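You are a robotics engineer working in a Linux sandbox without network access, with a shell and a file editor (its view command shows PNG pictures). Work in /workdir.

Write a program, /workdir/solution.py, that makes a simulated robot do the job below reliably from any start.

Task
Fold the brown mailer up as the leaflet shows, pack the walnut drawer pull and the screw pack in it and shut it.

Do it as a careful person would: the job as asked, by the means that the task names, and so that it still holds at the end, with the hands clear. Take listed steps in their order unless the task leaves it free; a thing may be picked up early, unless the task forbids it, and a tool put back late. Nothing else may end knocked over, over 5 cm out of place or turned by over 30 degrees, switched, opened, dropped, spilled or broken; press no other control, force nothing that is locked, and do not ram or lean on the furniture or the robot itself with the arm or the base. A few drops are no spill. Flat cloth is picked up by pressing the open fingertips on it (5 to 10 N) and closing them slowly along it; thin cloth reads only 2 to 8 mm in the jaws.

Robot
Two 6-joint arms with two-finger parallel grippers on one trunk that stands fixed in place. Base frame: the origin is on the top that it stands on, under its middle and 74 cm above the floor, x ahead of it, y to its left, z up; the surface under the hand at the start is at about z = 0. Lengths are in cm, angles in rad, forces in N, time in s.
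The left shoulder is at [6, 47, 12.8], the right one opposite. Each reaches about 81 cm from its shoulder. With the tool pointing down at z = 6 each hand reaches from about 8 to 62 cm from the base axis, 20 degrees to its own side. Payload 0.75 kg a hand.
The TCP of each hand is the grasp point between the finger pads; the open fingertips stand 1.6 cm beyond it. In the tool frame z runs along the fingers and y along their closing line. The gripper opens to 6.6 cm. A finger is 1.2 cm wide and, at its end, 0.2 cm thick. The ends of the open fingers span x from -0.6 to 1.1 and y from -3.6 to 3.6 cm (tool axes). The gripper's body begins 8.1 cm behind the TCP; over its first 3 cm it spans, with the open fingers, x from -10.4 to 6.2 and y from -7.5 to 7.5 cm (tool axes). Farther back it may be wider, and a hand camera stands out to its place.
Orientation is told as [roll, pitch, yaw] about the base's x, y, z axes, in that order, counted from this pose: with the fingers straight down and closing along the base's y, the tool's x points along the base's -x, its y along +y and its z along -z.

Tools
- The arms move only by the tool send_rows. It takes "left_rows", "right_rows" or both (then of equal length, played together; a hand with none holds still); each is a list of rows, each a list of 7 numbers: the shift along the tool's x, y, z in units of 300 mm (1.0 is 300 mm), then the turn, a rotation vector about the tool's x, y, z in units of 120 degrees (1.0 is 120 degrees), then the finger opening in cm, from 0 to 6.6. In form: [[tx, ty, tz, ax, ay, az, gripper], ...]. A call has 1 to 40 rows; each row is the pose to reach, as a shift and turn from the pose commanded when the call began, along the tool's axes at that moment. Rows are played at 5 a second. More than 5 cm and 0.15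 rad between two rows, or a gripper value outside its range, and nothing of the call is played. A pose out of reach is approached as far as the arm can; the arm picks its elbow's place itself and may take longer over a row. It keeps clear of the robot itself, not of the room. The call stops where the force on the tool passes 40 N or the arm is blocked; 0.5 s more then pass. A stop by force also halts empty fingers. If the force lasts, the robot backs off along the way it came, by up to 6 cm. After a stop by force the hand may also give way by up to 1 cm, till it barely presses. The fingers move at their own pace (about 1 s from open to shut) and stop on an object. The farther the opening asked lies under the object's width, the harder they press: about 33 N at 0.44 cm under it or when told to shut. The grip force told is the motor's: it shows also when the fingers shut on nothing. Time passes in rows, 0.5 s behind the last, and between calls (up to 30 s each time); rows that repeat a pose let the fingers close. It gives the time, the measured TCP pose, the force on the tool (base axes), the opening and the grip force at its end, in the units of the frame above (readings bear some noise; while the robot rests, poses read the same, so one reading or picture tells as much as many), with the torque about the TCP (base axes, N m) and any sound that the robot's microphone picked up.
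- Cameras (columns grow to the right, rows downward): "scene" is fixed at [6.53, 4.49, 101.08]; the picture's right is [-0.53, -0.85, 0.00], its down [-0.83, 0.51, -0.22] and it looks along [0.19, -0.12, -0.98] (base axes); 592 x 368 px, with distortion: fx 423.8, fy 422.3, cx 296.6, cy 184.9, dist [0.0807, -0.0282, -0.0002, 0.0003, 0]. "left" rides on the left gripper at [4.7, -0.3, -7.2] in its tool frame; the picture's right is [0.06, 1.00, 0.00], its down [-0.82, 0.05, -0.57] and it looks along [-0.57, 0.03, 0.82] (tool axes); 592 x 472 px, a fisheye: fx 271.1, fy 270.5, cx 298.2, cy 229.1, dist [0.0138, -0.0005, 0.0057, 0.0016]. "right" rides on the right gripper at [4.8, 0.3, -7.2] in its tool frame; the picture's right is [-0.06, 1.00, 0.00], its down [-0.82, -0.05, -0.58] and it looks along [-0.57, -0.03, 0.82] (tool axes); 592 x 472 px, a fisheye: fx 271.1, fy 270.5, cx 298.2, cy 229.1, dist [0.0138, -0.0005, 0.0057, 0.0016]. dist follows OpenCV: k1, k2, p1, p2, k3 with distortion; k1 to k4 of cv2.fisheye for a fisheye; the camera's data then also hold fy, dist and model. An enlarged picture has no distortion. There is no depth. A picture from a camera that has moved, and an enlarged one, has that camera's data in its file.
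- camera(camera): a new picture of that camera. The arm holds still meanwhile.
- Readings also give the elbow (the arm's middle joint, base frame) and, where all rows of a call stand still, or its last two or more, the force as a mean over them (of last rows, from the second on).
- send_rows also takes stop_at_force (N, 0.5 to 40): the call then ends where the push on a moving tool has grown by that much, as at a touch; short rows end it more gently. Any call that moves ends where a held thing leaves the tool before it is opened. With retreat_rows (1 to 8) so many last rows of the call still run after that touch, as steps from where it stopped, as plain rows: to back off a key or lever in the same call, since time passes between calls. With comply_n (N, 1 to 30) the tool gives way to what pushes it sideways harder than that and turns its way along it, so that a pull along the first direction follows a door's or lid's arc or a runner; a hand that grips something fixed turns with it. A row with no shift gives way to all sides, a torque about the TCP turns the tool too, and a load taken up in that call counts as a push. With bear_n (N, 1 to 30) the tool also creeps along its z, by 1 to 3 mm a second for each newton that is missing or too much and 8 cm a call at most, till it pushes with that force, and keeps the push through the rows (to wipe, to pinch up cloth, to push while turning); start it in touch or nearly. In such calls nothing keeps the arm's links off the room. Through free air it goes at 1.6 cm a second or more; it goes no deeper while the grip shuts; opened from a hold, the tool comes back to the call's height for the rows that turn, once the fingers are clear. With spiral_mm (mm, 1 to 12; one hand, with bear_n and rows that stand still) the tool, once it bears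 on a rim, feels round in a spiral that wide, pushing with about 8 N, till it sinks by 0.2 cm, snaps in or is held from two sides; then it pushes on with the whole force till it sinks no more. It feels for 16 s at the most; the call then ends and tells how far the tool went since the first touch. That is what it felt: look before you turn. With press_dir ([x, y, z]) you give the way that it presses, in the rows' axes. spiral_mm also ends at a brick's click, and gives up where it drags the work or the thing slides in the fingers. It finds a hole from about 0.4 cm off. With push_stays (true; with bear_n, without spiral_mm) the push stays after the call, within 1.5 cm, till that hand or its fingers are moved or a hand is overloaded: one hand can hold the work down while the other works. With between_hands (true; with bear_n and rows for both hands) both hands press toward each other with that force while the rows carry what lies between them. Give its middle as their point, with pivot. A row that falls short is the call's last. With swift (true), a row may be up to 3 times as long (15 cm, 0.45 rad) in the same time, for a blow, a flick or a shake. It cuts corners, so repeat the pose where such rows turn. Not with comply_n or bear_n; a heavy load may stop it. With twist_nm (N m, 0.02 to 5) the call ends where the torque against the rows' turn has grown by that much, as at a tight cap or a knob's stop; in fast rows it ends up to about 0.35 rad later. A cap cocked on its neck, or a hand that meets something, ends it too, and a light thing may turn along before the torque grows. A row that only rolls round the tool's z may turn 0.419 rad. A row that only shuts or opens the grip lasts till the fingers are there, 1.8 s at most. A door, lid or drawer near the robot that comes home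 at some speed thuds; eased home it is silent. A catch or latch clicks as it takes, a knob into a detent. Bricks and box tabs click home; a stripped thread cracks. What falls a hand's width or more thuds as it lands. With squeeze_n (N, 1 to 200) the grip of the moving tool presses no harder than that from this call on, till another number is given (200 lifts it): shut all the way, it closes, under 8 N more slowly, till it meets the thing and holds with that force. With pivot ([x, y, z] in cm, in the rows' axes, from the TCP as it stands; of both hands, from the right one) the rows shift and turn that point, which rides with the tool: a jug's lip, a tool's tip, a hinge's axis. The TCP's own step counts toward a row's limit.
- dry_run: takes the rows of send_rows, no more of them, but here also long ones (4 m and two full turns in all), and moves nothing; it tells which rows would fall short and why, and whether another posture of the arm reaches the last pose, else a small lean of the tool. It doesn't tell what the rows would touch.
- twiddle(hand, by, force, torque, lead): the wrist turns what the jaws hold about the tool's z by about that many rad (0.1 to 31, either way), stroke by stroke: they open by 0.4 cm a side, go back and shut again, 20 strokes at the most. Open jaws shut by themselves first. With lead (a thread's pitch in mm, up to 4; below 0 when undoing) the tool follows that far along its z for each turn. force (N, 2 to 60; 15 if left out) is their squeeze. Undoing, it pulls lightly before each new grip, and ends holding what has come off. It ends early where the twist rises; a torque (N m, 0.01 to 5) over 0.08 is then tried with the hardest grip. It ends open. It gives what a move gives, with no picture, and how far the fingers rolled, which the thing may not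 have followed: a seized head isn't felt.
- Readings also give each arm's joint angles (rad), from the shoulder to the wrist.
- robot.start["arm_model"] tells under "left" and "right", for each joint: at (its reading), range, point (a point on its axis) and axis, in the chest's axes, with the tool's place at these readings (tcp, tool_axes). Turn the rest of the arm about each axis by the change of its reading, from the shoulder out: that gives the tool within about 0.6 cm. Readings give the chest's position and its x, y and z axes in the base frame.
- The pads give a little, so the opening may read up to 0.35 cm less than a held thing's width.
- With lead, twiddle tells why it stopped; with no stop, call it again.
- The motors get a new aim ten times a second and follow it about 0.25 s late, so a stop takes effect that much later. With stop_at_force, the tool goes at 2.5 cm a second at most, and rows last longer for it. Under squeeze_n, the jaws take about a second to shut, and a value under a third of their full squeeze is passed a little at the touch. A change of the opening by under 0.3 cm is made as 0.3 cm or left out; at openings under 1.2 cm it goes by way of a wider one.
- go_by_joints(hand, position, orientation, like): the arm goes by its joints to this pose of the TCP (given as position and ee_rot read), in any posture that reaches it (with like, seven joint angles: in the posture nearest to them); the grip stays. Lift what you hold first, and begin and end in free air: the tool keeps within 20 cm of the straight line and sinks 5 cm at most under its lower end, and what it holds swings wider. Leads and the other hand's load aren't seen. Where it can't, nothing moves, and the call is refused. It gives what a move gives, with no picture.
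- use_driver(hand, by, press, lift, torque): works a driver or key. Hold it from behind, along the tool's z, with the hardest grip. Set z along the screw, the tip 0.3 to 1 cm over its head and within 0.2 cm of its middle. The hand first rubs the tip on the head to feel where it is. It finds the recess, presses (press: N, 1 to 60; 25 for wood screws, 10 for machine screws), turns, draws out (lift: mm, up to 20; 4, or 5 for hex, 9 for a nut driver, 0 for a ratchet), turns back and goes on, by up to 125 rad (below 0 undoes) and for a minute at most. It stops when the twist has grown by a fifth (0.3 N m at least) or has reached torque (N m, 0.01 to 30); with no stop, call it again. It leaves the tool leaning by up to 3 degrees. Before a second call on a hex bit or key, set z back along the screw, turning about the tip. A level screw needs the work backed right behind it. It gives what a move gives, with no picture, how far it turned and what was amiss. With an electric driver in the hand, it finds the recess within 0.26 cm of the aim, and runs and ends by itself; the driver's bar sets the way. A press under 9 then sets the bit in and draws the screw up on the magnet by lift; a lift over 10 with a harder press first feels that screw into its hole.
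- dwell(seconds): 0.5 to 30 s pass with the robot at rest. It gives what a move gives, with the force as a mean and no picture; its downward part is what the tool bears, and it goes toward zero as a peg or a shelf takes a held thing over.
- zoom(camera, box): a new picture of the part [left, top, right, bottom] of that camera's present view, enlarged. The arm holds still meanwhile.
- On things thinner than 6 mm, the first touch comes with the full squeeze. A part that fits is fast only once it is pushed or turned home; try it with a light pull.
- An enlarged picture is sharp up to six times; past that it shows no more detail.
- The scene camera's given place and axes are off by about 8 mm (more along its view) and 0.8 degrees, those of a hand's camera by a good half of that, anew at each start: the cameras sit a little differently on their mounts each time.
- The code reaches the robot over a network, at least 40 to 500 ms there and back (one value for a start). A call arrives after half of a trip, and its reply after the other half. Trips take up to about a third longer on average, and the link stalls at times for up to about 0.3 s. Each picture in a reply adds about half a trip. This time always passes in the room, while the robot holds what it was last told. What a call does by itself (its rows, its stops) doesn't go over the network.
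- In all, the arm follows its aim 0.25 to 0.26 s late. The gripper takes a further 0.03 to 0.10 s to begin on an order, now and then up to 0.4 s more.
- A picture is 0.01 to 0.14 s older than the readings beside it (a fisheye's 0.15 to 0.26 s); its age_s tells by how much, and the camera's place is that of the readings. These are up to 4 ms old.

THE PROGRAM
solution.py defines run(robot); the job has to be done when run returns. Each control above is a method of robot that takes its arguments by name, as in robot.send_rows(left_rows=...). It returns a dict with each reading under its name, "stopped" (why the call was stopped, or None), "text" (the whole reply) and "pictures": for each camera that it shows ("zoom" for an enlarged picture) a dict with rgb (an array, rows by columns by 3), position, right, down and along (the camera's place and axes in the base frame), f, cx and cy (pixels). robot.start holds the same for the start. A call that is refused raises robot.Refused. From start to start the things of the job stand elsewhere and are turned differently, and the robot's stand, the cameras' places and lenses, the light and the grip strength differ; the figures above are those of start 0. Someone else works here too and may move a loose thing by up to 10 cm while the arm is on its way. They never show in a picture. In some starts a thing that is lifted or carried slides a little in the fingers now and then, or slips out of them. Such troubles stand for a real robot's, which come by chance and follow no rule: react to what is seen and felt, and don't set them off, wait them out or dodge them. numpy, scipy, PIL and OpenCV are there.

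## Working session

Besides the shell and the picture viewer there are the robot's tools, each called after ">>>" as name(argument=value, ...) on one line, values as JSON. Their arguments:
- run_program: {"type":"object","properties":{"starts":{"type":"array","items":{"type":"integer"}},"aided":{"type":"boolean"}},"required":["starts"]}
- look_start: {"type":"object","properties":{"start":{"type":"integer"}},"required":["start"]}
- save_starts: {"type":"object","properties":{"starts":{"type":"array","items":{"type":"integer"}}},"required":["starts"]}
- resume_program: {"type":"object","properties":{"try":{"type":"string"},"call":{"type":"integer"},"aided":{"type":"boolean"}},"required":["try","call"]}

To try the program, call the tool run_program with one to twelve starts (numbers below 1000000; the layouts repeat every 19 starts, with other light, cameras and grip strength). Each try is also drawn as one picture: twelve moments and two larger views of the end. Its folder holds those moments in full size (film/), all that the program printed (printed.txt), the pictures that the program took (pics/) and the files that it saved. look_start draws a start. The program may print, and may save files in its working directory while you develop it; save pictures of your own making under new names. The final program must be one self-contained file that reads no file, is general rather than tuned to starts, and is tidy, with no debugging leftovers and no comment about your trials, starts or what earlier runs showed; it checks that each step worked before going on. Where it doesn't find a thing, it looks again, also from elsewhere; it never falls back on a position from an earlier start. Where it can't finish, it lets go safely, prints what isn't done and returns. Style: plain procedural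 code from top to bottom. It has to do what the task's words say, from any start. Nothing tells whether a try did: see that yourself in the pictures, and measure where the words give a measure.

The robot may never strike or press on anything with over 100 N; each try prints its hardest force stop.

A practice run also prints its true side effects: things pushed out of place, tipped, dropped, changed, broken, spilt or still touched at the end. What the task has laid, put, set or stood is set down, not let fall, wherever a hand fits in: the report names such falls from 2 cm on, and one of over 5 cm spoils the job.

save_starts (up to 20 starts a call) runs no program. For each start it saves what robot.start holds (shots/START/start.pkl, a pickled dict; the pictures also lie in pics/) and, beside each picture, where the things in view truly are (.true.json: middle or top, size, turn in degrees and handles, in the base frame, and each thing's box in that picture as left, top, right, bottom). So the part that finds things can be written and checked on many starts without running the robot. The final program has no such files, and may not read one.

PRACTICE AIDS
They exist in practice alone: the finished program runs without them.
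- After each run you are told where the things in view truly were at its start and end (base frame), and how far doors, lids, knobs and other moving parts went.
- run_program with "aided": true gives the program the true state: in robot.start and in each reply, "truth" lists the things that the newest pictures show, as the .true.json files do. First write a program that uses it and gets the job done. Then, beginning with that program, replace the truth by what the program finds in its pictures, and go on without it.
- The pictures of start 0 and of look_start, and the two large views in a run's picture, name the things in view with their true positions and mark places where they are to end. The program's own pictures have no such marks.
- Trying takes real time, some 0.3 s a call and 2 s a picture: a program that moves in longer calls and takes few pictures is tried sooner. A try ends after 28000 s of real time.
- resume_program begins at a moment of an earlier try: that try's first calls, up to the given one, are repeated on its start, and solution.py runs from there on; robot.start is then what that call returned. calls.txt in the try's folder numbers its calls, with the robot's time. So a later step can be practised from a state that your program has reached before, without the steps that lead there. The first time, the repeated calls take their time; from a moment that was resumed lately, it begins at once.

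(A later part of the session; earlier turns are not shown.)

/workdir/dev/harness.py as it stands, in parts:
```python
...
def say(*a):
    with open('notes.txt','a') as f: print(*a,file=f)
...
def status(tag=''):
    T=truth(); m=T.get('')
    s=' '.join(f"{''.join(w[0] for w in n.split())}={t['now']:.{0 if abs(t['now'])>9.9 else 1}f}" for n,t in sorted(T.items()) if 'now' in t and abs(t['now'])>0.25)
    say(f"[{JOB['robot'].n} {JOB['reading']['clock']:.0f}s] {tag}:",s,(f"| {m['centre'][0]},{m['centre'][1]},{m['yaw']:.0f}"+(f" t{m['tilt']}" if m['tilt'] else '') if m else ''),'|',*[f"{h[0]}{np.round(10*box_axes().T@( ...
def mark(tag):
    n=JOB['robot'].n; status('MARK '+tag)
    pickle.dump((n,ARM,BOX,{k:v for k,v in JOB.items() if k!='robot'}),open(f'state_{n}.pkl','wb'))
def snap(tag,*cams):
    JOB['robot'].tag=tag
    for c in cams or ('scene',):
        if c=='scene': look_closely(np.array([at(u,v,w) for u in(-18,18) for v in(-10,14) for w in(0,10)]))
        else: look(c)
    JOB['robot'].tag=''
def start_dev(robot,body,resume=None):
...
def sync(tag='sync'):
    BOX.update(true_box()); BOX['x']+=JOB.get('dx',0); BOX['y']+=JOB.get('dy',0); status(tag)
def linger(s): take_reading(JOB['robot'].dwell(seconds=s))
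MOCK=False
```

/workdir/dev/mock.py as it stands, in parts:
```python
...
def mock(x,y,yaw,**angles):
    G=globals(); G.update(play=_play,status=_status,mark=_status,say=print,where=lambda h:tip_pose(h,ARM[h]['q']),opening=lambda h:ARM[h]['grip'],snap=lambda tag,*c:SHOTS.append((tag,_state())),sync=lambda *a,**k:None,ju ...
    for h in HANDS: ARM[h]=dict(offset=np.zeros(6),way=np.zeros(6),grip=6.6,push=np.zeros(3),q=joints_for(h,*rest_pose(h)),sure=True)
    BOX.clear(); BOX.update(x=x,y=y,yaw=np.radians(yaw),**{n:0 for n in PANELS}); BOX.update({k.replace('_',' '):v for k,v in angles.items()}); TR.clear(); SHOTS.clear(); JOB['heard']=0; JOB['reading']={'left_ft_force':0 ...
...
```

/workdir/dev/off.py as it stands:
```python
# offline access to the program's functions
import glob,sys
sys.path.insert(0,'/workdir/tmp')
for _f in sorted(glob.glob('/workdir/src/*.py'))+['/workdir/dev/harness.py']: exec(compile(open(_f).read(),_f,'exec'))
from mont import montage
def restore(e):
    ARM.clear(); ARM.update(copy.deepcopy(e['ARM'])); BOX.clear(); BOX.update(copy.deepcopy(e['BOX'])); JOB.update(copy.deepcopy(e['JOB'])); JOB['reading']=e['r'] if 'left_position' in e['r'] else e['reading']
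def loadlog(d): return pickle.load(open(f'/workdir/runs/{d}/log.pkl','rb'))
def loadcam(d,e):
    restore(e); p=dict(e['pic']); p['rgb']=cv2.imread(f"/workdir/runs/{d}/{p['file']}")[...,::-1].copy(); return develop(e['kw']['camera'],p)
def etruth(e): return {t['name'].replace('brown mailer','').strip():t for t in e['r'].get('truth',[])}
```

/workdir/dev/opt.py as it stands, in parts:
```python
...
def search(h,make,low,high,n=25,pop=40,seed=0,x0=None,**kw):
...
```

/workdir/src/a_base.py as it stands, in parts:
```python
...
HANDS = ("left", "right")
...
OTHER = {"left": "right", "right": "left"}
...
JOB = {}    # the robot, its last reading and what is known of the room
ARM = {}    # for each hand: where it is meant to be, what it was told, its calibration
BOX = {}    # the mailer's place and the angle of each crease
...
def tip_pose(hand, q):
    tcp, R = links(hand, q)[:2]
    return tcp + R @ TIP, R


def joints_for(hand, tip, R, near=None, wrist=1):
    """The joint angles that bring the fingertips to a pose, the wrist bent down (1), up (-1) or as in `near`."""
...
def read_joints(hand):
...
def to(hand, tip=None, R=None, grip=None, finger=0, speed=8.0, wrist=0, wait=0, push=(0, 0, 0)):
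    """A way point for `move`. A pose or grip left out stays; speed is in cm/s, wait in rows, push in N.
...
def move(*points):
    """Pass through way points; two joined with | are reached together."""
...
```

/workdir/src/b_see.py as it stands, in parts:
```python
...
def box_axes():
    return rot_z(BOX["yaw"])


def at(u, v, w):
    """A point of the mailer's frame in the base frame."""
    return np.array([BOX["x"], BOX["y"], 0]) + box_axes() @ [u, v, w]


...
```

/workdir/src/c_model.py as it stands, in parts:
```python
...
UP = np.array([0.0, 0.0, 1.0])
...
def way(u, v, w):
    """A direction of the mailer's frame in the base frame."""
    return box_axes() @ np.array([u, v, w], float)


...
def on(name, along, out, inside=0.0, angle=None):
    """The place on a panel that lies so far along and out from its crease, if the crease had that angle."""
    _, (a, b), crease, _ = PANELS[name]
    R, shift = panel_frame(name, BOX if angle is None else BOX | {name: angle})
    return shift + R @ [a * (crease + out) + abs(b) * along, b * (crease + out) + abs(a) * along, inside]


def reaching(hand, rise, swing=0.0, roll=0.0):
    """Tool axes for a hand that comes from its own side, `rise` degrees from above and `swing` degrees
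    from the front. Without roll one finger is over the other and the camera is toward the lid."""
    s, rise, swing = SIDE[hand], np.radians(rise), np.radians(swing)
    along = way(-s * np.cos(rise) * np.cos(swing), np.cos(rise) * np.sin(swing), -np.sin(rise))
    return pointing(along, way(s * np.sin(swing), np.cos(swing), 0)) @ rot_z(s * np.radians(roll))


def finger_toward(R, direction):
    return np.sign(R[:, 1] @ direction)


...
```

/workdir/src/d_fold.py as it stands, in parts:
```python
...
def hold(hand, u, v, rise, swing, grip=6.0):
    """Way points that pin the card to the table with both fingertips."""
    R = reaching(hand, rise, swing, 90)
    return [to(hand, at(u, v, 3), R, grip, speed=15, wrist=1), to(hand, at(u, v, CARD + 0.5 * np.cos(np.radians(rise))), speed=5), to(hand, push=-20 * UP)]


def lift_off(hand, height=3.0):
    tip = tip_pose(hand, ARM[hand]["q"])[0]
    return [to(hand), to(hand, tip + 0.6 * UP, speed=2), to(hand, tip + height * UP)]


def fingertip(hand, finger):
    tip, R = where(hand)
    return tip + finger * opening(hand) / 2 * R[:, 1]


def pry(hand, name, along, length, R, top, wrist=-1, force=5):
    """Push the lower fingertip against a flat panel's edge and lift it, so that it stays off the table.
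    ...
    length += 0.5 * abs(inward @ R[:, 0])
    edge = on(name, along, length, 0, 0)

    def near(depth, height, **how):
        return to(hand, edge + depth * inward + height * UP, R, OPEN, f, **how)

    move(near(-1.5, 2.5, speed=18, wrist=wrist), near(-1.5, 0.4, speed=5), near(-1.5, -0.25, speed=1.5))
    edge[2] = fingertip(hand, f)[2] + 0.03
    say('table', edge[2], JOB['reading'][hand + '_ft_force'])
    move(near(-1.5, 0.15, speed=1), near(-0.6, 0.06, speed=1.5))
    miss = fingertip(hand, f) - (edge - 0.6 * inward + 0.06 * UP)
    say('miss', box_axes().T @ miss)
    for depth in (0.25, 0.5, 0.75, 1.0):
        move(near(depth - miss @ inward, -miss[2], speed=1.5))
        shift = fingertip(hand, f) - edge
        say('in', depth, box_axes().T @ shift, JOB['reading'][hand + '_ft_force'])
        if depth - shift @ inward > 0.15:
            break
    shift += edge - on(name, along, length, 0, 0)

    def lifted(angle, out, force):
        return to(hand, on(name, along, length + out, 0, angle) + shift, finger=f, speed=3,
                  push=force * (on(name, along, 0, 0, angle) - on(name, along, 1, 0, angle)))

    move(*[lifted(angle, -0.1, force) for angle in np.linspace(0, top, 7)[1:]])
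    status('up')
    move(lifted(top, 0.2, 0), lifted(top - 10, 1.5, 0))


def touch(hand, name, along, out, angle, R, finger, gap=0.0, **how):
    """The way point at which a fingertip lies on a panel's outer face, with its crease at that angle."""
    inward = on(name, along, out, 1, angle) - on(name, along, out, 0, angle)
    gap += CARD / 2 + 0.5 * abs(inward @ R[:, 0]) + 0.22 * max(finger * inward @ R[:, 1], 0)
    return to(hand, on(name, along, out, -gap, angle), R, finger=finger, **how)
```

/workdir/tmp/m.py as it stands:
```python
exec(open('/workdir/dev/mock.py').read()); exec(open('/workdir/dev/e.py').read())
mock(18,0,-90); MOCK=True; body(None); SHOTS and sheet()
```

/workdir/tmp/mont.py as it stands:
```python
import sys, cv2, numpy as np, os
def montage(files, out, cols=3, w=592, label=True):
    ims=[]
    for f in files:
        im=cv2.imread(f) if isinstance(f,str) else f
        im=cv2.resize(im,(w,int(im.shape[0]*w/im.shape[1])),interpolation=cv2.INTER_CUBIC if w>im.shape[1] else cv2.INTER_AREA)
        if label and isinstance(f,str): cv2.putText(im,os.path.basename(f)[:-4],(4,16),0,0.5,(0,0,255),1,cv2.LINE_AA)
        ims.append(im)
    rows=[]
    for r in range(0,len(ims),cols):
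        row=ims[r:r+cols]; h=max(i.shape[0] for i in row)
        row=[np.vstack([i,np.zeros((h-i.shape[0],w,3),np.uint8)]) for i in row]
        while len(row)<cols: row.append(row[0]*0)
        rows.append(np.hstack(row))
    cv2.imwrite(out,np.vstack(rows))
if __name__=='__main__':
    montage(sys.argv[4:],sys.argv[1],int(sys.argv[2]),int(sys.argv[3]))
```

```bash
cd /workdir; ./see 3 500
```

```text
runs/023_start7
[42 51s] sync:  | 17.6,0.0,-90 | l[0 0 0] r[ 0  0 -1]
table 0.2792112344598656 [-1.7, -11.1, 17.6]
miss [ 0.16 -0.04 -0.09]
in 0.25 [-0.18 -0.07 -0.02] [-2.4, -11.0, 7.1]
in 0.5 [-0.23 -0.07 -0.02] [-2.4, -18.8, 11.9]
[49 66s] up: rfe=35 | 17.6,0.0,-90 | l[-1  0  0] r[ 3  0 -3]
[50 67s] rest: rfe=12 | 17.6,0.0,-90 | l[-1  0  0] r[-1  2  0]
[51 72s] sync: rfe=12 | 17.6,0.0,-90 | l[-1 -1  0] r[0 2 0]
[52 75s] under: rfe=24 | 17.6,0.0,-90 | l[-1 -1  0] r[ 2  1 -2]
[54 76s] lift8: fw=4.3 rfe=33 | 17.6,0.0,-90 | l[-1 -1  0] r[ 1 -1 -1]
[55 77s] lift16: fw=8.7 rfe=35 | 17.6,0.0,-90 | l[-1 -1  0] r[ 1 -1 -3]
[56 78s] lift28: fw=9.4 rfe=55 | 17.6,0.0,-90 | l[-1 -1  0] r[ 1 -3 -3]
[57 79s] lift40: fw=2.4 rfe=79 | 17.6,0.0,-90 | l[-1 -1  0] r[-1  0  1]
[59 80s] down: rfe=38 | 17.6,0.0,-90 | l[-1 -1  0] r[0 0 1]
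```

```bash
cd /workdir; cat > dev/e.py <<'EOF'
L,Rr='left','right'
def keyed(hand,a,keys):
    K=np.array(keys,float); return reaching(hand,*[np.interp(a,K[:,0],k) for k in K.T[1:]])
def body(robot):
    W='front wall'; E='right front ear'
    move(to(Rr,at(20,-8,10),speed=15))
    move(*hold(L,-5,-6.5,62,-15,5)); sync()
    keys=((22,35,15,0),(90,30,25,0),(155,35,30,-30))
    R0=keyed(Rr,0,keys); f=finger_toward(R0,-UP)
    pry(Rr,E,-7.6,4.66,R0,40); sync('rest')
    if BOX[E]<5 and not MOCK: return
    move(*lift_off(L,2),*hold(L,-3,-1,65,-20,6)); sync()
    move(to(Rr,at(14.6,-8.3,0.5),finger=f,speed=5),to(Rr,at(12.5,-8.5,0.5),finger=f,speed=4),to(Rr,at(10,-9.3,0.5),finger=f,speed=3)); status('under')
    for u in(9.3,8.6,7.9):
        move(to(Rr,at(u,-9.3,0.5),finger=f,speed=3,push=way(-2,0,2))); status(f'u{u}')
    snap('lift',Rr)
    def B(a,r=4.4): return touch(Rr,W,7.5,r,a,keyed(Rr,a,keys),f,speed=4)
    for a in(20,40,65,90,112,135,153):
        move(B(a)); BOX[W]=a; status(f'{a}')
        if a==65: move(B(45),B(25)); move(*lift_off(L,2),*hold(L,-3,3.8,65,-20,4.5)); sync(); move(B(45),B(65))
        if a in(65,153): snap(f'{a}',L)
    linger(12); status('held')
    move(*[B(a) for a in(135,112,90,70)]); BOX[W]=90; sync('let go')
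    move(to(Rr,tip_pose(Rr,ARM[Rr]['q'])[0]+way(8,0,5))); snap('end',L,'scene'); mark('front')
def run(robot): start_dev(robot,body,'/workdir/runs/016_start7/state_40.pkl')
EOF
python3 tmp/m.py | cut -c1-150 | tail -1; ./mk dev/e.py
```

```text
front: 2.8s [-0.5  0.7  1.2] [ 1.3 -0.4 -2.6]  | l.fin+/bw-0.0
```

>>> resume_program(try="016_start7", call=40, aided=true)

```text
start 7: the program ran to its end; ended at 110 s after 33 calls; force stops 1, the hardest at 40 N; side effects: none; picture: runs/024_start7/film.png
truly, at the start (base frame, cm): brown mailer middle [22.4, 2.1, 0.2], turned -79.0 degrees; walnut drawer pull middle [21.8, -26.9, 1.3], turned -45.0 degrees; brown mailer inside top [22.8, 2.2, 0.3], turned -79.0 degrees; screw pack middle [35.0, -23.5, 1.1], turned -108.0 degrees; brown mailer lid middle [37.6, 4.9, 0.2], turned to -0.0 degrees (shut 90.0, open 0.0); brown mailer back wall middle [30.1, 3.5, 0.2], turned to -0.0 degrees (shut 90.0, open 0.0); brown mailer right lid wing middle [39.5, -5.0, 0.2], turned to 0.0 degrees (shut 90.0, open 0.0); brown mailer right back ear middle [32.0, -7.5, 0.2], turned to 0.0 degrees (shut 90.0, open 0.0); brown mailer tuck flap middle [44.7, 6.3, 0.2], turned to -0.0 degrees (shut 90.0, open 0.0); brown mailer left lid wing middle [35.8, 14.9, 0.2], turned to 0.0 degrees (shut 90.0, open 0.0); brown mailer left back ear middle [27.9, 14.5, 0.2], turned to 0.0 degrees (shut 90.0, open 0.0); brown mailer right outer wall middle [24.6, -9.7, 0.2], turned to -0.0 degrees (shut 90.0, open 0.0); brown mailer right wall top middle [25.2, -12.7, 0.2], turned to -0.0 degrees (shut 90.0, open 0.0); brown mailer left outer wall middle [20.2, 13.9, 0.2], turned to -0.0 degrees (shut 90.0, open 0.0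); brown mailer right inner wall middle [25.7, -15.5, 0.2], turned to 0.0 degrees (shut 90.0, open 0.0); mailer leaflet middle [61.2, 6.6, 13.3], turned -93.0 degrees
truly, at the end (base frame, cm): brown mailer middle [21.1, -0.3, 0.2], turned -69.0 degrees; walnut drawer pull middle [21.8, -26.9, 1.3], turned -45.0 degrees; brown mailer inside top [21.5, -0.2, 0.3], turned -69.0 degrees; screw pack middle [35.0, -23.5, 1.1], turned -108.0 degrees; brown mailer back wall middle [28.4, 2.4, 0.2], turned to 0.2 degrees (shut 90.0, open 0.0); brown mailer left outer wall middle [16.9, 10.9, 0.2], turned to 0.5 degrees (shut 90.0, open 0.0); brown mailer left back ear middle [24.3, 12.9, 0.2], turned to 0.9 degrees (shut 90.0, open 0.0); brown mailer front wall middle [14.9, -2.7, 2.3], turned to 53.5 degrees (shut 90.0, open 0.0); brown mailer right front ear middle [19.3, -13.0, 2.5], turned to 13.0 degrees (shut 90.0, open 0.0); brown mailer left wall top middle [15.8, 13.6, 0.2], turned to 0.0 degrees (shut 90.0, open 0.0); brown mailer left front ear middle [10.9, 7.8, 2.2], turned to 0.0 degrees (shut 90.0, open 0.0); brown mailer lid middle [35.6, 5.2, 0.2], turned to 0.1 degrees (shut 90.0, open 0.0); brown mailer left lid wing middle [32.0, 14.6, 0.2], turned to 0.7 degrees (shut 90.0, open 0.0); brown mailer left inner wall middle [14.7, 16.4, 0.3], turned to 0.0 degrees (shut 90.0, open 0.0); brown mailer right back ear middle [32.3, -8.1, 0.2], turned to 0.2 degrees (shut 90.0, open 0.0); brown mailer right outer wall middle [25.4, -11.6, 0.2], turned to -0.0 degrees (shut 90.0, open 0.0)
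truly, parts that move: brown mailer lid turns from 90 (shut) to 0 (open) degrees: -0 at the start, -0 to 0.1 on the way, 0.1 at the end; brown mailer back wall turns from 90 (shut) to 0 (open) degrees: -0 at the start, -0 to 0.6 on the way, 0.2 at the end; brown mailer right lid wing turns from 90 (shut) to 0 (open) degrees: 0 at the start, 0 to 0 on the way, 0 at the end; brown mailer right back ear turns from 90 (shut) to 0 (open) degrees: 0 at the start, 0 to 0.2 on the way, 0.2 at the end; brown mailer tuck flap turns from 90 (shut) to 0 (open) degrees: -0 at the start, -0 to -0 on the way, -0 at the end; brown mailer left lid wing turns from 90 (shut) to 0 (open) degrees: 0 at the start, 0 to 0.7 on the way, 0.7 at the end; brown mailer left back ear turns from 90 (shut) to 0 (open) degrees: 0 at the start, 0 to 0.9 on the way, 0.9 at the end; brown mailer right outer wall turns from 90 (shut) to 0 (open) degrees: -0 at the start, -1.5 to 0.1 on the way, -0 at the end
```

```bash
cd /workdir; ./see 3 500
```

```text
runs/024_start7
[42 51s] sync:  | 17.6,0.0,-90 | l[0 0 0] r[ 1  0 -1]
table 0.2661290081362997 [-1.3, -10.4, 17.1]
miss [ 0.17  0.02 -0.05]
in 0.25 [-0.17 -0.04 -0.02] [0.1, -12.0, 7.0]
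in 0.5 [-0.21 -0.03 -0.03] [-0.8, -19.7, 13.6]
[49 65s] up: rfe=34 | 17.6,0.0,-90 | l[-1  0  0] r[ 3  0 -3]
[50 66s] rest: rfe=12 | 17.6,0.0,-90 | l[-1  0  0] r[-1  2  0]
[51 71s] sync: rfe=12 | 17.6,0.0,-90 | l[-1  1  0] r[0 2 0]
[52 74s] under: rfe=24 | 17.6,0.0,-90 | l[-1  1  0] r[ 2  0 -1]
[53 75s] u9.3: fw=3.1 rfe=29 | 17.6,0.0,-90 | l[-1  1  0] r[ 1 -1 -1]
[54 76s] u8.6: fw=5.8 rfe=29 | 17.6,0.0,-90 | l[-1  1  0] r[ 2 -1 -2]
[55 76s] u7.9: fw=8.4 rfe=28 | 17.6,0.0,-90 | l[-1  1  0] r[ 4 -1 -3]
[57 78s] 20: fw=12 rfe=29 | 17.6,0.0,-90 | l[-1  1  0] r[  6   1 -10]
[58 79s] 40: fw=28 rfe=28 | 17.6,0.0,-90 | l[-1  1  0] r[  6  -2 -13]
[59 80s] 65: fw=56 rfe=17 | 17.6,0.1,-90 | l[-1  1  0] r[  5  -5 -10]
[61 86s] sync: fw=28 lbe=0.7 llw=0.7 low=0.8 rfe=25 | 17.9,0.2,-90 | l[0 0 0] r[ 2  1 -3]
[64 89s] 90: bw=0.3 fw=76 lbe=0.7 llw=0.7 low=0.8 rfe=14 | 17.9,0.1,-89 | l[0 0 0] r[  1 -11  -7]
[65 90s] 112: fw=100 lbe=0.7 llw=0.7 low=0.8 rfe=14 | 17.9,0.1,-89 | l[0 1 0] r[ -1 -12  -2]
[66 91s] 135: fw=106 lbe=0.7 llw=0.7 low=0.8 rfe=14 row=-1.5 rwt=1.8 | 18.0,0.1,-89 | l[-1  1  0] r[ -6 -26   1]
  ! 67 stopped in row 2 (left hand): the force on the tool passed its limit at 40 N (the readings are from after the stop); the commanded pose is now the measured one
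[67 92s] 153: bw=0.3 fw=74 lbe=0.9 llw=0.7 low=0.8 rfe=13 rwt=1.2 | 19.5,-0.3,-80 | l[-3 10  0] r[0 0 0]
[69 105s] held: bw=0.6 fw=60 lbe=0.9 llw=0.7 low=0.7 rfe=13 rwt=1.1 | 20.1,-0.4,-77 t1 | l[-3  9  1] r[0 1 1]
[70 107s] let go: fw=54 lbe=0.9 llw=0.7 low=0.5 rfe=13 | 21.1,-0.3,-69 | l[1 7 1] r[0 2 2]
[73 109s] MARK front: fw=54 lbe=0.9 llw=0.7 low=0.5 rfe=13 | 21.1,-0.3,-69 | l[1 7 1] r[0 2 1]
```

```bash
cd /workdir; python3 - <<'EOF'
exec(open('dev/off.py').read())
l=loadlog('024_start7')
for e in l:
    r=e['r']
    if 'right_position' in r and 51<e['n']<67:
        restore(e); h='right'
        print(e['n'],round(etruth(e).get('front wall',{}).get('now',-1)),box_axes().T@r['right_ft_force'],'q err mrad',np.round(1000*(read_joints(h)+ARM[h]['offset']-ARM[h]['q'])),ARM[h]['way'], box_axes().T@r['left_ft_force'])
EOF
```

```text
52 0 [5.7 0.9 1.2] q err mrad [  2.  -1.   3.  15.   3. -15.] [ 1.  1. -1.  1.  1. -1.] [ 7.3  2.9 28.1]
53 3 [ 8.1  1.1 -0.2] q err mrad [ 1.  0.  1. -0.  4. -7.] [ 0.5  1.  -1.   1.   1.  -1. ] [ 7.3  2.8 28.2]
54 6 [10.2 -0.   0. ] q err mrad [  2.   1.   2.   1.   7. -10.] [-0.62  1.   -1.    1.    1.   -1.  ] [ 7.7  3.7 29. ]
55 8 [16.3 -0.1  5. ] q err mrad [ 2. -0.  9.  1.  4. -2.] [-1.  1. -1.  1.  1. -1.] [ 6.5  2.9 30.7]
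57 12 [  2.8  -0.4 -14.1] q err mrad [-3. 12. 12. -4.  8.  6.] [-0.38 -1.   -1.    1.    1.   -1.  ] [ 5.7  3.  28.5]
58 28 [ -0.1  -1.2 -14.3] q err mrad [ 0. 17. 12. -7. 11. 12.] [ 1. -1. -1.  1. -1. -1.] [ 6.5  3.1 28.9]
59 56 [  1.4  -2.3 -12.7] q err mrad [10. 12. 10.  1. 11. 11.] [-1. -1. -1.  1. -1. -1.] [ 6.5  3.  28.8]
60 31 [ 3.  -1.2  1.4] q err mrad [ 1. -1.  4.  2.  7.  4.] [-1.   1.   0.8 -1.   1.   1. ] [ 5.4  2.  28.1]
61 28 [ 3.4 -1.4  1.2] q err mrad [-5.  0.  4. -6. 10.  7.] [-1.   1.   0.8 -1.   1.   1. ] [ 5.2  2.2 26.1]
62 57 [ -1.   -1.9 -11.9] q err mrad [12. 13.  6.  9.  8.  4.] [-1. -1. -1.  1. -1. -1.] [ 4.8  3.1 29.2]
64 76 [-0.4 -5.6 -7.8] q err mrad [23.  8.  6. -7. 10. 15.] [-1. -1. -1.  1. -1. -1.] [ 4.2  2.3 27.1]
65 100 [ 5.7 -5.   0.5] q err mrad [ 28.   3.   5. -16.  -1.  31.] [-1.  1. -1.  1.  1. -1.] [ 5.3  1.7 27.5]
66 106 [ 5.5 -9.6  4.9] q err mrad [59. -3. -2. -6.  7. 31.] [-1.  1. -1.  1.  1. -1.] [ 2.6  2.3 29.5]
```

```bash
cd /workdir; python3 - <<'EOF'
s=open('src/d_fold.py').read()
s=s.replace("""        return to(hand, on(name, along, length + out, 0, angle) + shift, finger=f, speed=3,
                  push=force * (on(name, along, 0, 0, angle) - on(name, along, 1, 0, angle)))

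    move(*[lifted(angle, -0.1, force) for angle in np.linspace(0, top, 7)[1:]])
    status('up')
""","""        push = force * (on(name, along, 0, 0.4 * (angle > 0), angle) - on(name, along, 1, 0, angle))
        return (to(hand, on(name, along, length + out, 0, angle) + shift, finger=f, speed=3, push=push)
                | to(OTHER[hand], push=-0.7 * push * [1, 1, 0] - 18 * UP))

    move(lifted(0, 0, force / 2), lifted(0, 0, force)); status('load')
    for angle in np.linspace(0, top, 4)[1:]:
        move(lifted(angle - top / 6, -0.1, force), lifted(angle, -0.1, force))
        status('up')
    move(lifted(top, 0, force / 2))
""")
open('src/d_fold.py','w').write(s)
EOF
cp dev/e.py dev/e_ear.py
cat > dev/e.py <<'EOF'
L,Rr='left','right'
def keyed(hand,a,keys):
    K=np.array(keys,float); return reaching(hand,*[np.interp(a,K[:,0],k) for k in K.T[1:]])
def body(robot):
    W='front wall'
    move(to(Rr,at(20,-8,10),speed=15))
    move(*hold(L,4.5,3.6,58,-25,4.5)); sync()
    keys=((60,45,35,180),(155,37,41,138))
    R0=keyed(Rr,0,keys); f=finger_toward(R0,-UP)
    for R1 in (R0,reaching(Rr,55,50,180)):
        pry(Rr,W,6.5,5.27,R1,42,force=8); sync('rest')
        if BOX[W]>5 or MOCK: break
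    else: return
    move(to(Rr,at(6.5,-12,0.5),R0,finger=f,speed=5),to(Rr,at(6.5,-10.2,0.5),finger=f,speed=3)); status('under'); snap('under',Rr)
    def B(a,r=4.5,**k): return touch(Rr,W,6.5,r,a,keyed(Rr,a,keys),f,speed=4,**k)
    for a in(20,35,60,90,112,135,155):
        move(B(a,np.interp(a,(20,60),(4.6,4.3)))); BOX[W]=a; status(f'{a}')
        if a in(60,155): snap(f'{a}',L)
    move(B(155,4.3,gap=-0.4)); status('more')
    linger(12); status('held')
    move(*[B(a) for a in(135,112,90,70)]); BOX[W]=90; sync('let go')
    move(to(Rr,tip_pose(Rr,ARM[Rr]['q'])[0]+way(8,0,5))); snap('end',L,'scene'); mark('front')
def run(robot): start_dev(robot,body,'/workdir/runs/016_start7/state_40.pkl')
EOF
python3 tmp/m.py | cut -c1-150 | grep -v '^in\|^up' ; ./mk dev/e.py
```

```text
table -0.07000000000000053 0
miss [ 0. -0. -0.]
load: 18.6s [-0.7  0.7  1.3] [ 1.7 -0.5  0.5] rq5=0.01 rpole=2.39 | l.fin-/f-0.0 r.fin-/fw-0.3
under: 2.4s [-0.7  0.7  1.3] [ 1.7 -0.5  0.5] rpole=3.10 | l.fin-/f-0.0
20: 0.4s [-0.7  0.7  1.3] [ 1.7 -0.5  0.4] rpole=3.35 | l.fin-/f-0.0 r.fin-/fw-0.4
35: 0.4s [-0.7  0.7  1.3] [ 1.8 -0.5  0.3] rpole=3.56 | l.fin-/f-0.0 r.fin-/fw-0.5 r.fin-/rfe-0.1
60: 0.6s [-0.7  0.7  1.3] [ 1.8 -0.5  0.2] rpole=3.87 | l.fin-/f-0.0 r.fin-/fw-0.3 r.fin-/rfe-0.0
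90: 0.6s [-0.7  0.7  1.3] [ 1.8 -0.5  0.1] rpole=4.50 hands=3.82 | l.fin-/f-0.0
112: 0.4s [-0.7  0.7  1.3] [ 1.7 -0.5 -0. ] hands=3.05 | l.fin-/f-0.0
135: 0.4s [-0.7  0.7  1.3] [ 1.5 -0.6 -0. ] hands=2.16 | l.fin-/f-0.0
155: 0.4s [-0.7  0.7  1.3] [ 1.4 -0.6 -0. ] hands=2.17 | l.fin-/f-0.0
more: 0.2s [-0.7  0.7  1.3] [ 1.4 -0.6  0. ] hands=2.09 | l.fin-/f-0.0 r.fin-/fw-0.2
held: 0.0s [-0.7  0.7  1.3] [ 1.4 -0.6  0. ] hands=2.09 | l.fin-/f-0.0 r.fin-/fw-0.2
front: 3.0s [-0.7  0.7  1.3] [ 2.1 -0.6 -0.1] rpole=4.43 hands=2.02 | l.fin-/f-0.0
```

>>> resume_program(try="016_start7", call=40, aided=true)

```text
start 7: the program ran to its end; ended at 86 s after 22 calls; force stops 2, the hardest at 40 N; side effects: order box is still touched; picture: runs/025_start7/film.png
truly, at the start (base frame, cm): brown mailer middle [22.4, 2.1, 0.2], turned -79.0 degrees; walnut drawer pull middle [21.8, -26.9, 1.3], turned -45.0 degrees; brown mailer inside top [22.8, 2.2, 0.3], turned -79.0 degrees; screw pack middle [35.0, -23.5, 1.1], turned -108.0 degrees; brown mailer lid middle [37.6, 4.9, 0.2], turned to -0.0 degrees (shut 90.0, open 0.0); brown mailer back wall middle [30.1, 3.5, 0.2], turned to -0.0 degrees (shut 90.0, open 0.0); brown mailer right lid wing middle [39.5, -5.0, 0.2], turned to 0.0 degrees (shut 90.0, open 0.0); brown mailer right back ear middle [32.0, -7.5, 0.2], turned to 0.0 degrees (shut 90.0, open 0.0); brown mailer tuck flap middle [44.7, 6.3, 0.2], turned to -0.0 degrees (shut 90.0, open 0.0); brown mailer left lid wing middle [35.8, 14.9, 0.2], turned to 0.0 degrees (shut 90.0, open 0.0); brown mailer left back ear middle [27.9, 14.5, 0.2], turned to 0.0 degrees (shut 90.0, open 0.0); brown mailer right outer wall middle [24.6, -9.7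, 0.2], turned to -0.0 degrees (shut 90.0, open 0.0); brown mailer right wall top middle [25.2, -12.7, 0.2], turned to -0.0 degrees (shut 90.0, open 0.0); brown mailer left outer wall middle [20.2, 13.9, 0.2], turned to -0.0 degrees (shut 90.0, open 0.0); brown mailer right inner wall middle [25.7, -15.5, 0.2], turned to 0.0 degrees (shut 90.0, open 0.0); mailer leaflet middle [61.2, 6.6, 13.3], turned -93.0 degrees
truly, at the end (base frame, cm): brown mailer middle [16.8, -0.7, 0.2], turned -88.0 degrees; walnut drawer pull middle [21.8, -26.9, 1.3], turned -45.0 degrees; brown mailer inside top [17.2, -0.7, 0.3], turned -88.0 degrees; screw pack middle [35.0, -23.5, 1.1], turned -108.0 degrees; brown mailer back wall middle [24.6, -0.4, 0.2], turned to 0.1 degrees (shut 90.0, open 0.0); brown mailer front wall middle [9.1, -1.0, 0.2], turned to 0.2 degrees (shut 90.0, open 0.0); brown mailer right front ear middle [9.6, -12.2, 0.2], turned to 0.3 degrees (shut 90.0, open 0.0); brown mailer right outer wall middle [17.3, -12.7, 0.2], turned to 0.2 degrees (shut 90.0, open 0.0); brown mailer right back ear middle [24.9, -11.6, 0.2], turned to 0.5 degrees (shut 90.0, open 0.0); brown mailer right wall top middle [17.4, -15.7, 0.2], turned to 0.1 degrees (shut 90.0, open 0.0); brown mailer lid middle [32.3, -0.1, 0.2], turned to -0.0 degrees (shut 90.0, open 0.0); brown mailer right inner wall middle [17.5, -18.6, 0.2], turned to 0.0 degrees (shut 90.0, open 0.0); brown mailer right lid wing middle [32.7, -10.2, 0.2], turned to 0.2 degrees (shut 90.0, open 0.0); brown mailer left outer wall middle [16.4, 11.3, 0.2], turned to 0.7 degrees (shut 90.0, open 0.0); brown mailer left back ear middle [24.1, 10.8, 0.2], turned to 0.8 degrees (shut 90.0, open 0.0); brown mailer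 left front ear middle [8.8, 10.3, 0.2], turned to 0.7 degrees (shut 90.0, open 0.0)
truly, parts that move: brown mailer lid turns from 90 (shut) to 0 (open) degrees: -0 at the start, -0.2 to 0.1 on the way, -0 at the end; brown mailer back wall turns from 90 (shut) to 0 (open) degrees: -0 at the start, -0 to 0.2 on the way, 0.1 at the end; brown mailer right lid wing turns from 90 (shut) to 0 (open) degrees: 0 at the start, 0 to 0.2 on the way, 0.2 at the end; brown mailer right back ear turns from 90 (shut) to 0 (open) degrees: 0 at the start, 0 to 0.5 on the way, 0.5 at the end; brown mailer tuck flap turns from 90 (shut) to 0 (open) degrees: -0 at the start, -0 to -0 on the way, -0 at the end; brown mailer left lid wing turns from 90 (shut) to 0 (open) degrees: 0 at the start, 0 to 0.1 on the way, 0.1 at the end; brown mailer left back ear turns from 90 (shut) to 0 (open) degrees: 0 at the start, 0 to 0.8 on the way, 0.8 at the end; brown mailer right outer wall turns from 90 (shut) to 0 (open) degrees: -0 at the start, -0 to 0.6 on the way, 0.2 at the end
```

```bash
cd /workdir; ./see 3 500
```

```text
runs/025_start7
[42 52s] sync:  | 17.6,0.0,-90 | l[-1  0 -1] r[ 1  0 -1]
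table 0.19949411753166332 [-1.1, -3.4, 8.6]
miss [-0.02 -0.1   0.06]
in 0.25 [-0.1  -0.25 -0.03] [-4.7, 7.0, -2.5]
[48 66s] load: fw=0.4 row=0.6 | 17.8,0.0,-90 | l[-2 -5  0] r[1 5 0]
[49 67s] up: fw=0.8 lbe=0.5 lfe=0.3 rbe=0.4 row=0.4 | 16.2,-0.3,-91 | l[  1 -27   0] r[10 61  2]
[50 68s] up: fw=0.8 lbe=0.5 lfe=0.3 rbe=0.4 row=0.4 | 16.2,-0.3,-91 | l[  1 -27   0] r[13 60 -3]
[51 70s] up: fw=0.8 lbe=0.5 lfe=0.3 rbe=0.4 row=0.4 | 16.2,-0.3,-92 | l[  1 -27   0] r[12 53 -5]
[53 72s] rest: fw=0.8 lbe=0.5 lfe=0.4 low=0.3 rbe=0.4 | 16.9,-0.5,-90 | l[  2 -18   0] r[ 0  0 -1]
table 0.13619520584140196 [-0.9, -1.9, 8.2]
miss [-0.05  0.02  0.03]
in 0.25 [-0.04 -0.05  0.04] [-2.7, 7.1, -3.2]
[57 78s] load: lbe=0.7 lfe=0.5 low=0.5 rbe=0.4 | 17.4,-0.5,-89 | l[  1 -15   0] r[2 6 0]
  ! 58 stopped in row 2 (left hand): the force on the tool passed its limit at 40 N (the readings are from after the stop); the commanded pose is now the measured one
[58 79s] up: lbe=0.8 lfe=0.7 low=0.7 rbe=0.4 rfe=0.3 | 17.8,-0.6,-87 | l[0 0 0] r[0 0 0]
  ! 59 stopped in row 6 (left hand): the force on the tool passed its limit at 40 N (the readings are from after the stop); the commanded pose is now the measured one
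[59 81s] up: lbe=0.8 lfe=0.7 low=0.5 rbe=0.5 rfe=0.3 row=0.4 | 17.4,-0.6,-87 | l[0 0 0] r[0 0 0]
[60 84s] up: lbe=0.8 lfe=0.7 low=0.7 rbe=0.5 rfe=0.3 | 16.8,-0.7,-88 | l[ 0 -7 -1] r[ 13  45 -10]
[62 86s] rest: lbe=0.8 lfe=0.7 low=0.7 rbe=0.5 rfe=0.3 | 16.8,-0.7,-88 | l[-1 -7 -1] r[ 1 -1 -5]
```

```bash
cd /workdir; python3 - <<'EOF'
s=open('src/d_fold.py').read()
a=s.index("        push = force * (on(name"); b=s.index("    move(lifted(top, 0.2, 0)")
s=s[:a]+"""        return to(hand, on(name, along, length + out, 0, angle) + shift, finger=f, speed=3,
                  push=force * (on(name, along, 0, 0, angle) - on(name, along, 1, 0, angle)))

    move(*[lifted(angle, -0.1, force) for angle in np.linspace(0, top, 7)[1:]])
    status('up')
"""+s[b:]
s=s.replace("    say('table', edge[2], JOB['reading'][hand + '_ft_force'])\n","").replace("    say('miss', box_axes().T @ miss)\n","").replace("        say('in', depth, box_axes().T @ shift, JOB['reading'][hand + '_ft_force'])\n","")
s=s.replace("    shift += edge - on(","    say('pry: table', round(edge[2], 2), 'miss', box_axes().T @ miss, 'depth', depth, box_axes().T @ shift, JOB['reading'][hand + '_ft_force'])\n    shift += edge - on(")
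open('src/d_fold.py','w').write(s)
EOF
cat > tmp/o.py <<'EOF'
exec(open('/workdir/dev/opt.py').read())
mock(18,0,-90)
L,Rr=HANDS
W='front wall'
other=(joints_for(L,at(-7.8,3.6,.5),reaching(L,65,-20,90)),4.5)
for U in(2,4.5):
    def mk(s0,e1,s1,r1,e2,s2,r2):
        R0=reaching(Rr,35,s0,180); f=finger_toward(R0,-UP); K=np.array([[35,s0,180],[e1,s1,r1],[e2,s2,r2]])
        P=[(at(14,-7.6,.15),R0,6.6,f,{}),(at(12.5,-7.6,3),R0,6.6,f,{})]
        return P+[(on(W,u,4.4,-0.2-0.4*np.sin(np.radians(a)),a),reaching(Rr,*[np.interp(a,(22,80,155),k) for k in K.T]),6.6,f,{W:a,'right front ear':np.interp(a,(40,80,130),(35,15,0))}) for a,u in((40,8.3),(60,8),(90,U),(112,U),(135,U),(155,U))]
    print(U); search(Rr,mk,(0,15,10,120,20,0,90),(20,45,45,200,70,45,200),n=12,other=other)
W='back wall'; BOX['front wall']=92
other=(joints_for(L,at(-15,0,.5),reaching(L,62,-25,90)),6)
def mk(s0,e1,s1,r1,e2,s2,r2):
    R0=reaching(Rr,35,s0,180); f=finger_toward(R0,-UP); K=np.array([[35,s0,180],[e1,s1,r1],[e2,s2,r2]])
    P=[(at(13.5,16.3,.15),R0,6.6,f,{})]
    return P+[(on(W,u,10.8,-0.2-0.5*np.sin(np.radians(a)),a),reaching(Rr,*[np.interp(a,(12,80,150),k) for k in K.T]),6.6,f,{W:a,'right lid wing':np.interp(a,(30,70),(35,15))}) for a,u in((12,9),(30,9),(50,9),(70,8),(90,6),(112,6),(135,6),(150,6))]
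search(Rr,mk,(-20,0,-50,100,10,-50,80),(20,50,10,220,90,10,220),n=15,other=other)
EOF
time python3 tmp/o.py
```

```text
2
best [  1.5  16.6  22.7 199.9  31.1  39.2 200. ] -0.22
   [-0.33 -0.57  1.73] tab=0.6 fin/riw=1.7
   [-0.42 -0.41  1.84] q5=1.1
   [ 0.13 -0.57  1.61] tab=1.9 fin/rfe=1.4
   [ 0.35 -0.76  1.64] tab=1.7 fin/rfe=1.7
   [ 0.62 -0.82  1.63] tab=1.7 pole=0.8 body/rfe=1.9 fin/rfe=1.3
   [ 0.78 -0.72  1.5 ] pole=1.0
   [ 0.96 -0.65  1.36] pole=1.4 hands=1.2
   [ 1.13 -0.61  1.25] tab=1.7 pole=1.6 hands=1.3
4.5
best [ 20.   20.7  26.8 200.   39.   42.  198.6] 0.17
   [-2.55  0.6  -1.84] tab=0.6
   [-2.38  0.46 -2.05] q5=1.6
   [-2.34  0.61 -1.9 ] 
   [-2.38  0.73 -1.71] 
   [-2.33  0.75 -1.64] pole=1.4 fin/rfe=1.8
   [-2.13  0.63 -1.83] pole=1.6
   [-1.9   0.55 -2.04] pole=2.0 hands=1.9
   [-1.69  0.51 -2.21] hands=1.7
best [  8.7  28.1 -36.  120.   46.6 -48.1  99. ] 0.48
   [ 1.78  0.66 -0.81] tab=0.6
   [ 1.75  0.57 -0.66] fin/rlw=2.0
   [ 1.49  0.75 -0.82] 
   [ 1.33  0.97 -1.1 ] 
   [ 1.24  1.15 -1.44] 
   [ 1.17  1.19 -1.61] 
   [ 1.08  1.12 -1.66] 
   [ 1.01  1.02 -1.75] 
   [ 0.97  0.95 -1.83] 
real	0m13.604s
user	0m13.456s
sys	0m0.156s
```

```bash
cd /workdir; cat > dev/e.py <<'EOF'
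L,Rr='left','right'
def keyed(hand,a,keys):
    K=np.array(keys,float); return reaching(hand,*[np.interp(a,K[:,0],k) for k in K.T[1:]])
def overfold(B,W,top):
    gap=0
    for _ in range(2):
        n=on(W,0,0,1,top)-on(W,0,0,0,top)
        gap-= (B(top)[Rr]['tip']-fingertip(Rr,B(top)[Rr]['finger']))@n
        move(B(top,gap=gap)); status(f'gap {gap:.2f}')
    linger(10); status('held')
def body(robot):
    W='front wall'; E='right front ear'
    move(to(Rr,at(20,-8,10),speed=15))
    move(*hold(L,-5,-6.5,62,-15,5)); sync()
    keys=((22,35,12,180),(80,22,26,195),(155,38,40,195))
    R0=keyed(Rr,0,keys); f=finger_toward(R0,-UP)
    pry(Rr,E,-7.6,4.66,R0,36); sync('rest')
    if BOX[E]<5 and not MOCK: return
    move(*lift_off(L,2),*hold(L,-3,-1,65,-20,6)); sync()
    move(to(Rr,at(14.6,-8.3,0.45),finger=f,speed=5),to(Rr,at(12.5,-8.5,0.5),finger=f,speed=4),to(Rr,at(10,-9.3,0.5),finger=f,speed=3),to(Rr,at(8.3,-9.3,0.5),finger=f,speed=3,push=way(-3,0,3))); status('under')
    def B(a,r=4.4,**k): return touch(Rr,W,np.interp(a,(50,90),(8.1,4)),r,a,keyed(Rr,a,keys),f,speed=4,**k)
    move(B(20),B(40),B(52)); status('52'); move(B(35),B(14)); status('down')
    move(*lift_off(L,2),*hold(L,-7.8,3.6,65,-20,5)); sync()
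    for a in(35,55,72,90,112,135,153):
        move(B(a)); BOX[W]=a; status(f'{a}')
        if a in(112,153): snap(f'{a}',L)
    overfold(B,W,153)
    move(*[B(a) for a in(135,112,90,75)]); BOX[W]=90; sync('let go')
    move(to(Rr,tip_pose(Rr,ARM[Rr]['q'])[0]+way(2,0,5)),*lift_off(L,2)); mark('front')
    W='back wall'; E='right lid wing'
    move(*hold(L,-4,16.5,65,0,6)); sync()
    keys=((12,35,5,180),(80,28,-34,130),(150,46,-45,105)); R0=keyed(Rr,0,keys)
    pry(Rr,E,16.5,4.33,R0,36,wrist=1); sync('rest')
    if BOX[E]<5 and not MOCK: return
    move(to(Rr,at(13.5,16.3,0.45),finger=f,speed=5),to(Rr,at(11.5,16.1,0.5),finger=f,speed=4),to(Rr,at(9.1,16,0.5),finger=f,speed=3)); status('under')
    move(*lift_off(L,2),*hold(L,-15,0,62,-25,6)); sync()
    def B(a,r=10.8,**k): return touch(Rr,W,np.interp(a,(50,90),(8.6,6)),r,a,keyed(Rr,a,keys),f,speed=6,**k)
    for a in(10,25,40,55,72,90,105,120,135,150):
        move(B(a)); BOX[W]=a; status(f'{a}')
        if a in(90,150): snap(f'{a}',L)
    overfold(B,W,150)
    move(*[B(a) for a in(135,120,105,90,75)]); BOX[W]=90; sync('let go')
    move(to(Rr,tip_pose(Rr,ARM[Rr]['q'])[0]+way(11,0,0)));  snap('end',L,'scene'); mark('back')
def run(robot): start_dev(robot,body,'/workdir/runs/016_start7/state_40.pkl')
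EOF
python3 tmp/m.py | cut -c1-150 | grep '=' ; ./mk dev/e.py
```

```text
up: 14.2s [-0.6  0.4  1. ] [ 0.3 -0.4  1.4] rq5=0.06 |
up: 10.6s [-0.4  0.7  1. ] [ 1.6  0.7 -0.6] rq5=0.08 |
```

>>> resume_program(try="016_start7", call=40, aided=true)

```text
start 7: the program ran to its end; ended at 127 s after 40 calls; force stops 1, the hardest at 45 N; side effects: order box lid is still touched; picture: runs/026_start7/film.png
truly, at the start (base frame, cm): brown mailer middle [22.4, 2.1, 0.2], turned -79.0 degrees; walnut drawer pull middle [21.8, -26.9, 1.3], turned -45.0 degrees; brown mailer inside top [22.8, 2.2, 0.3], turned -79.0 degrees; screw pack middle [35.0, -23.5, 1.1], turned -108.0 degrees; brown mailer lid middle [37.6, 4.9, 0.2], turned to -0.0 degrees (shut 90.0, open 0.0); brown mailer back wall middle [30.1, 3.5, 0.2], turned to -0.0 degrees (shut 90.0, open 0.0); brown mailer right lid wing middle [39.5, -5.0, 0.2], turned to 0.0 degrees (shut 90.0, open 0.0); brown mailer right back ear middle [32.0, -7.5, 0.2], turned to 0.0 degrees (shut 90.0, open 0.0); brown mailer tuck flap middle [44.7, 6.3, 0.2], turned to -0.0 degrees (shut 90.0, open 0.0); brown mailer left lid wing middle [35.8, 14.9, 0.2], turned to 0.0 degrees (shut 90.0, open 0.0); brown mailer left back ear middle [27.9, 14.5, 0.2], turned to 0.0 degrees (shut 90.0, open 0.0); brown mailer right outer wall middle [24.6, -9.7, 0.2], turned to -0.0 degrees (shut 90.0, open 0.0); brown mailer right wall top middle [25.2, -12.7, 0.2], turned to -0.0 degrees (shut 90.0, open 0.0); brown mailer left outer wall middle [20.2, 13.9, 0.2], turned to -0.0 degrees (shut 90.0, open 0.0); brown mailer right inner wall middle [25.7, -15.5, 0.2], turned to 0.0 degrees (shut 90.0, open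 0.0); mailer leaflet middle [61.2, 6.6, 13.3], turned -93.0 degrees
truly, at the end (base frame, cm): brown mailer middle [19.8, -0.8, 0.7], turned -81.0 degrees; walnut drawer pull middle [21.8, -26.9, 1.3], turned -45.0 degrees; brown mailer inside top [20.2, -0.8, 0.9], turned -81.0 degrees; screw pack middle [35.0, -23.5, 1.1], turned -108.0 degrees; brown mailer left lid wing middle [33.5, 11.6, 0.2], turned to 0.8 degrees (shut 90.0, open 0.0); brown mailer lid middle [35.0, 1.6, 0.2], turned to 3.7 degrees (shut 90.0, open 0.0); brown mailer right lid wing middle [36.7, -8.4, 0.2], turned to 0.0 degrees (shut 90.0, open 0.0); brown mailer tuck flap middle [42.2, 2.7, 0.2], turned to 0.3 degrees (shut 90.0, open 0.0); brown mailer left back ear middle [25.6, 11.4, 0.5], turned to 3.9 degrees (shut 90.0, open 0.0); brown mailer back wall middle [27.5, 0.4, 0.3], turned to -1.3 degrees (shut 90.0, open 0.0); brown mailer right back ear middle [29.1, -10.7, 0.3], turned to 0.2 degrees (shut 90.0, open 0.0); brown mailer left outer wall middle [17.9, 11.0, 0.9], turned to 3.0 degrees (shut 90.0, open 0.0); brown mailer right outer wall middle [21.6, -12.7, 0.7], turned to -0.6 degrees (shut 90.0, open 0.0); brown mailer right wall top middle [22.1, -15.6, 0.7], turned to -0.5 degrees (shut 90.0, open 0.0); brown mailer left wall top middle [17.4, 14.0, 1.0], turned to 0.8 degrees (shut 90.0, open 0.0); brown mailer right inner wall middle [22.6, -18.5, 0.6], turned to -0.3 degrees (shut 90.0, open 0.0)
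truly, parts that move: brown mailer lid turns from 90 (shut) to 0 (open) degrees: -0 at the start, -0 to 8.3 on the way, 3.7 at the end; brown mailer back wall turns from 90 (shut) to 0 (open) degrees: -0 at the start, -1.3 to 5.1 on the way, -1.3 at the end; brown mailer right lid wing turns from 90 (shut) to 0 (open) degrees: 0 at the start, 0 to 0 on the way, 0 at the end; brown mailer right back ear turns from 90 (shut) to 0 (open) degrees: 0 at the start, 0 to 0.2 on the way, 0.2 at the end; brown mailer tuck flap turns from 90 (shut) to 0 (open) degrees: -0 at the start, -0 to 1.6 on the way, 0.3 at the end; brown mailer left lid wing turns from 90 (shut) to 0 (open) degrees: 0 at the start, 0 to 7.4 on the way, 0.8 at the end; brown mailer left back ear turns from 90 (shut) to 0 (open) degrees: 0 at the start, 0 to 10.1 on the way, 3.9 at the end; brown mailer right outer wall turns from 90 (shut) to 0 (open) degrees: -0 at the start, -0.6 to 0.5 on the way, -0.6 at the end
```

```bash
cd /workdir; ./see 3 500
```

```text
runs/026_start7
[42 51s] sync:  | 17.6,0.0,-90 | l[0 0 0] r[ 1  0 -1]
pry: table 0.27 miss [ 0.28 -0.04 -0.09] depth 0.5 [-0.19 -0.02 -0.03] [-0.9, -24.7, 16.7]
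[49 65s] up: rfe=29 | 17.6,0.0,-90 | l[-1  0  0] r[ 3 -1 -4]
[50 67s] rest: rfe=8.6 | 17.6,0.0,-90 | l[-1  0  0] r[-2  0  1]
[51 71s] sync: rfe=8.6 | 17.6,0.0,-90 | l[-1  0  0] r[0 0 0]
[52 75s] under: fw=7.1 rfe=28 | 17.6,0.0,-90 | l[-1  0  0] r[ 1 -2 -3]
[53 77s] 52: fw=36 rfe=22 | 17.6,0.0,-90 | l[-1  0  0] r[  5  -5 -12]
[54 78s] down: fw=18 rfe=28 | 17.6,0.0,-90 | l[-1  0  0] r[ 1 -1 -1]
[55 83s] sync: fw=16 lbe=1.4 llw=1.4 low=1.3 rfe=25 | 17.9,0.3,-90 | l[0 0 0] r[ 1 -1 -1]
[56 84s] 35: fw=24 lbe=1.4 llw=1.4 low=1.7 rfe=24 | 17.9,0.3,-90 t1 | l[0 0 0] r[ 2 -4 -5]
[57 85s] 55: bw=1.1 fw=30 lbe=3.4 llw=2.8 low=4.4 rfe=16 | 17.9,0.3,-90 t4 | l[0 0 1] r[ 3 -9 -5]
[58 86s] 72: bw=2.2 fw=28 lbe=6.1 llw=4.9 low=7.2 rfe=13 row=0.4 | 18.0,0.3,-90 t6 | l[0 0 1] r[  4 -10  -7]
[59 87s] 90: bw=3.3 fw=27 lbe=8.6 llw=6.5 low=9.6 rfe=12 row=0.4 | 18.1,0.4,-89 t9 | l[-1  1  2] r[  3 -14  -8]
[60 88s] 112: bw=4.3 fw=26 lbe=9.5 llw=7.2 low=10 rfe=12 row=0.5 | 18.6,0.2,-87 t11 | l[0 2 3] r[  2 -16  -9]
[62 90s] 135: bw=4.7 fw=25 lbe=10 llw=7.4 low=11 rfe=13 row=0.4 | 19.0,0.0,-84 t11 | l[-1  3  3] r[  1 -15  -6]
[63 91s] 153: bw=3.3 fw=31 lbe=7.9 llw=5.5 low=8.1 rfe=17 row=0.4 | 19.1,0.1,-84 t9 | l[-3  5  2] r[  2 -21  -8]
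[65 92s] gap -0.29: bw=3.0 fw=31 lbe=7.3 llw=5.0 low=7.9 rfe=17 row=0.4 | 19.2,0.2,-84 t8 | l[-3  5  2] r[  2 -22  -8]
[66 93s] gap -0.35: bw=2.8 fw=32 lbe=7.1 llw=4.8 low=7.9 rfe=18 row=0.4 | 19.2,0.2,-84 t8 | l[-4  6  2] r[  2 -22  -8]
[67 103s] held: bw=3.2 fw=32 lbe=6.9 llw=4.7 low=7.4 rfe=16 row=0.4 | 19.5,0.2,-83 t8 | l[-4  6  2] r[  2 -16  -8]
  ! 68 stopped in row 6 (left hand): the force on the tool passed its limit at 45 N (the readings are from after the stop); the commanded pose is now the measured one
[68 105s] let go: bw=4.8 fw=23 lbe=9.2 llw=6.9 low=9.5 rfe=11 row=0.4 | 19.7,0.2,-82 t11 | l[-3  8  3] r[0 0 0]
[69 108s] MARK front: bw=2.3 fw=16 lbe=4.1 liw=1.3 llw=1.6 low=4.4 lwt=1.3 rfe=11 | 20.9,-0.5,-81 t16 | l[13 16 30] r[-1  1 -2]
[70 111s] sync: bw=5.1 fw=16 lbe=4.0 llw=6.0 l=8.3 rfe=11 tf=1.6 | 20.8,-0.4,-80 t19 | l[-7  8  7] r[ 0  1 -2]
pry: table 1.78 miss [-0.07 -0.09 -0.02] depth 1.0 [-0.93  0.02 -0.05] [-5.8, -4.1, 2.5]
[79 126s] up: bw=-1.3 lbe=3.9 llw=0.8 low=3.0 lwt=0.8 l=3.7 riw=-0.4 row=-0.6 rwt=-0.5 tf=0.3 | 19.8,-0.8,-81 t2 | l[-10   5   0] r[-19 -19  -4]
[80 127s] rest: bw=-1.3 lbe=3.9 llw=0.8 low=3.0 lwt=0.8 l=3.7 riw=-0.3 row=-0.6 rwt=-0.5 tf=0.3 | 19.8,-0.8,-81 t2 | l[-11   5   0] r[0 0 1]
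```

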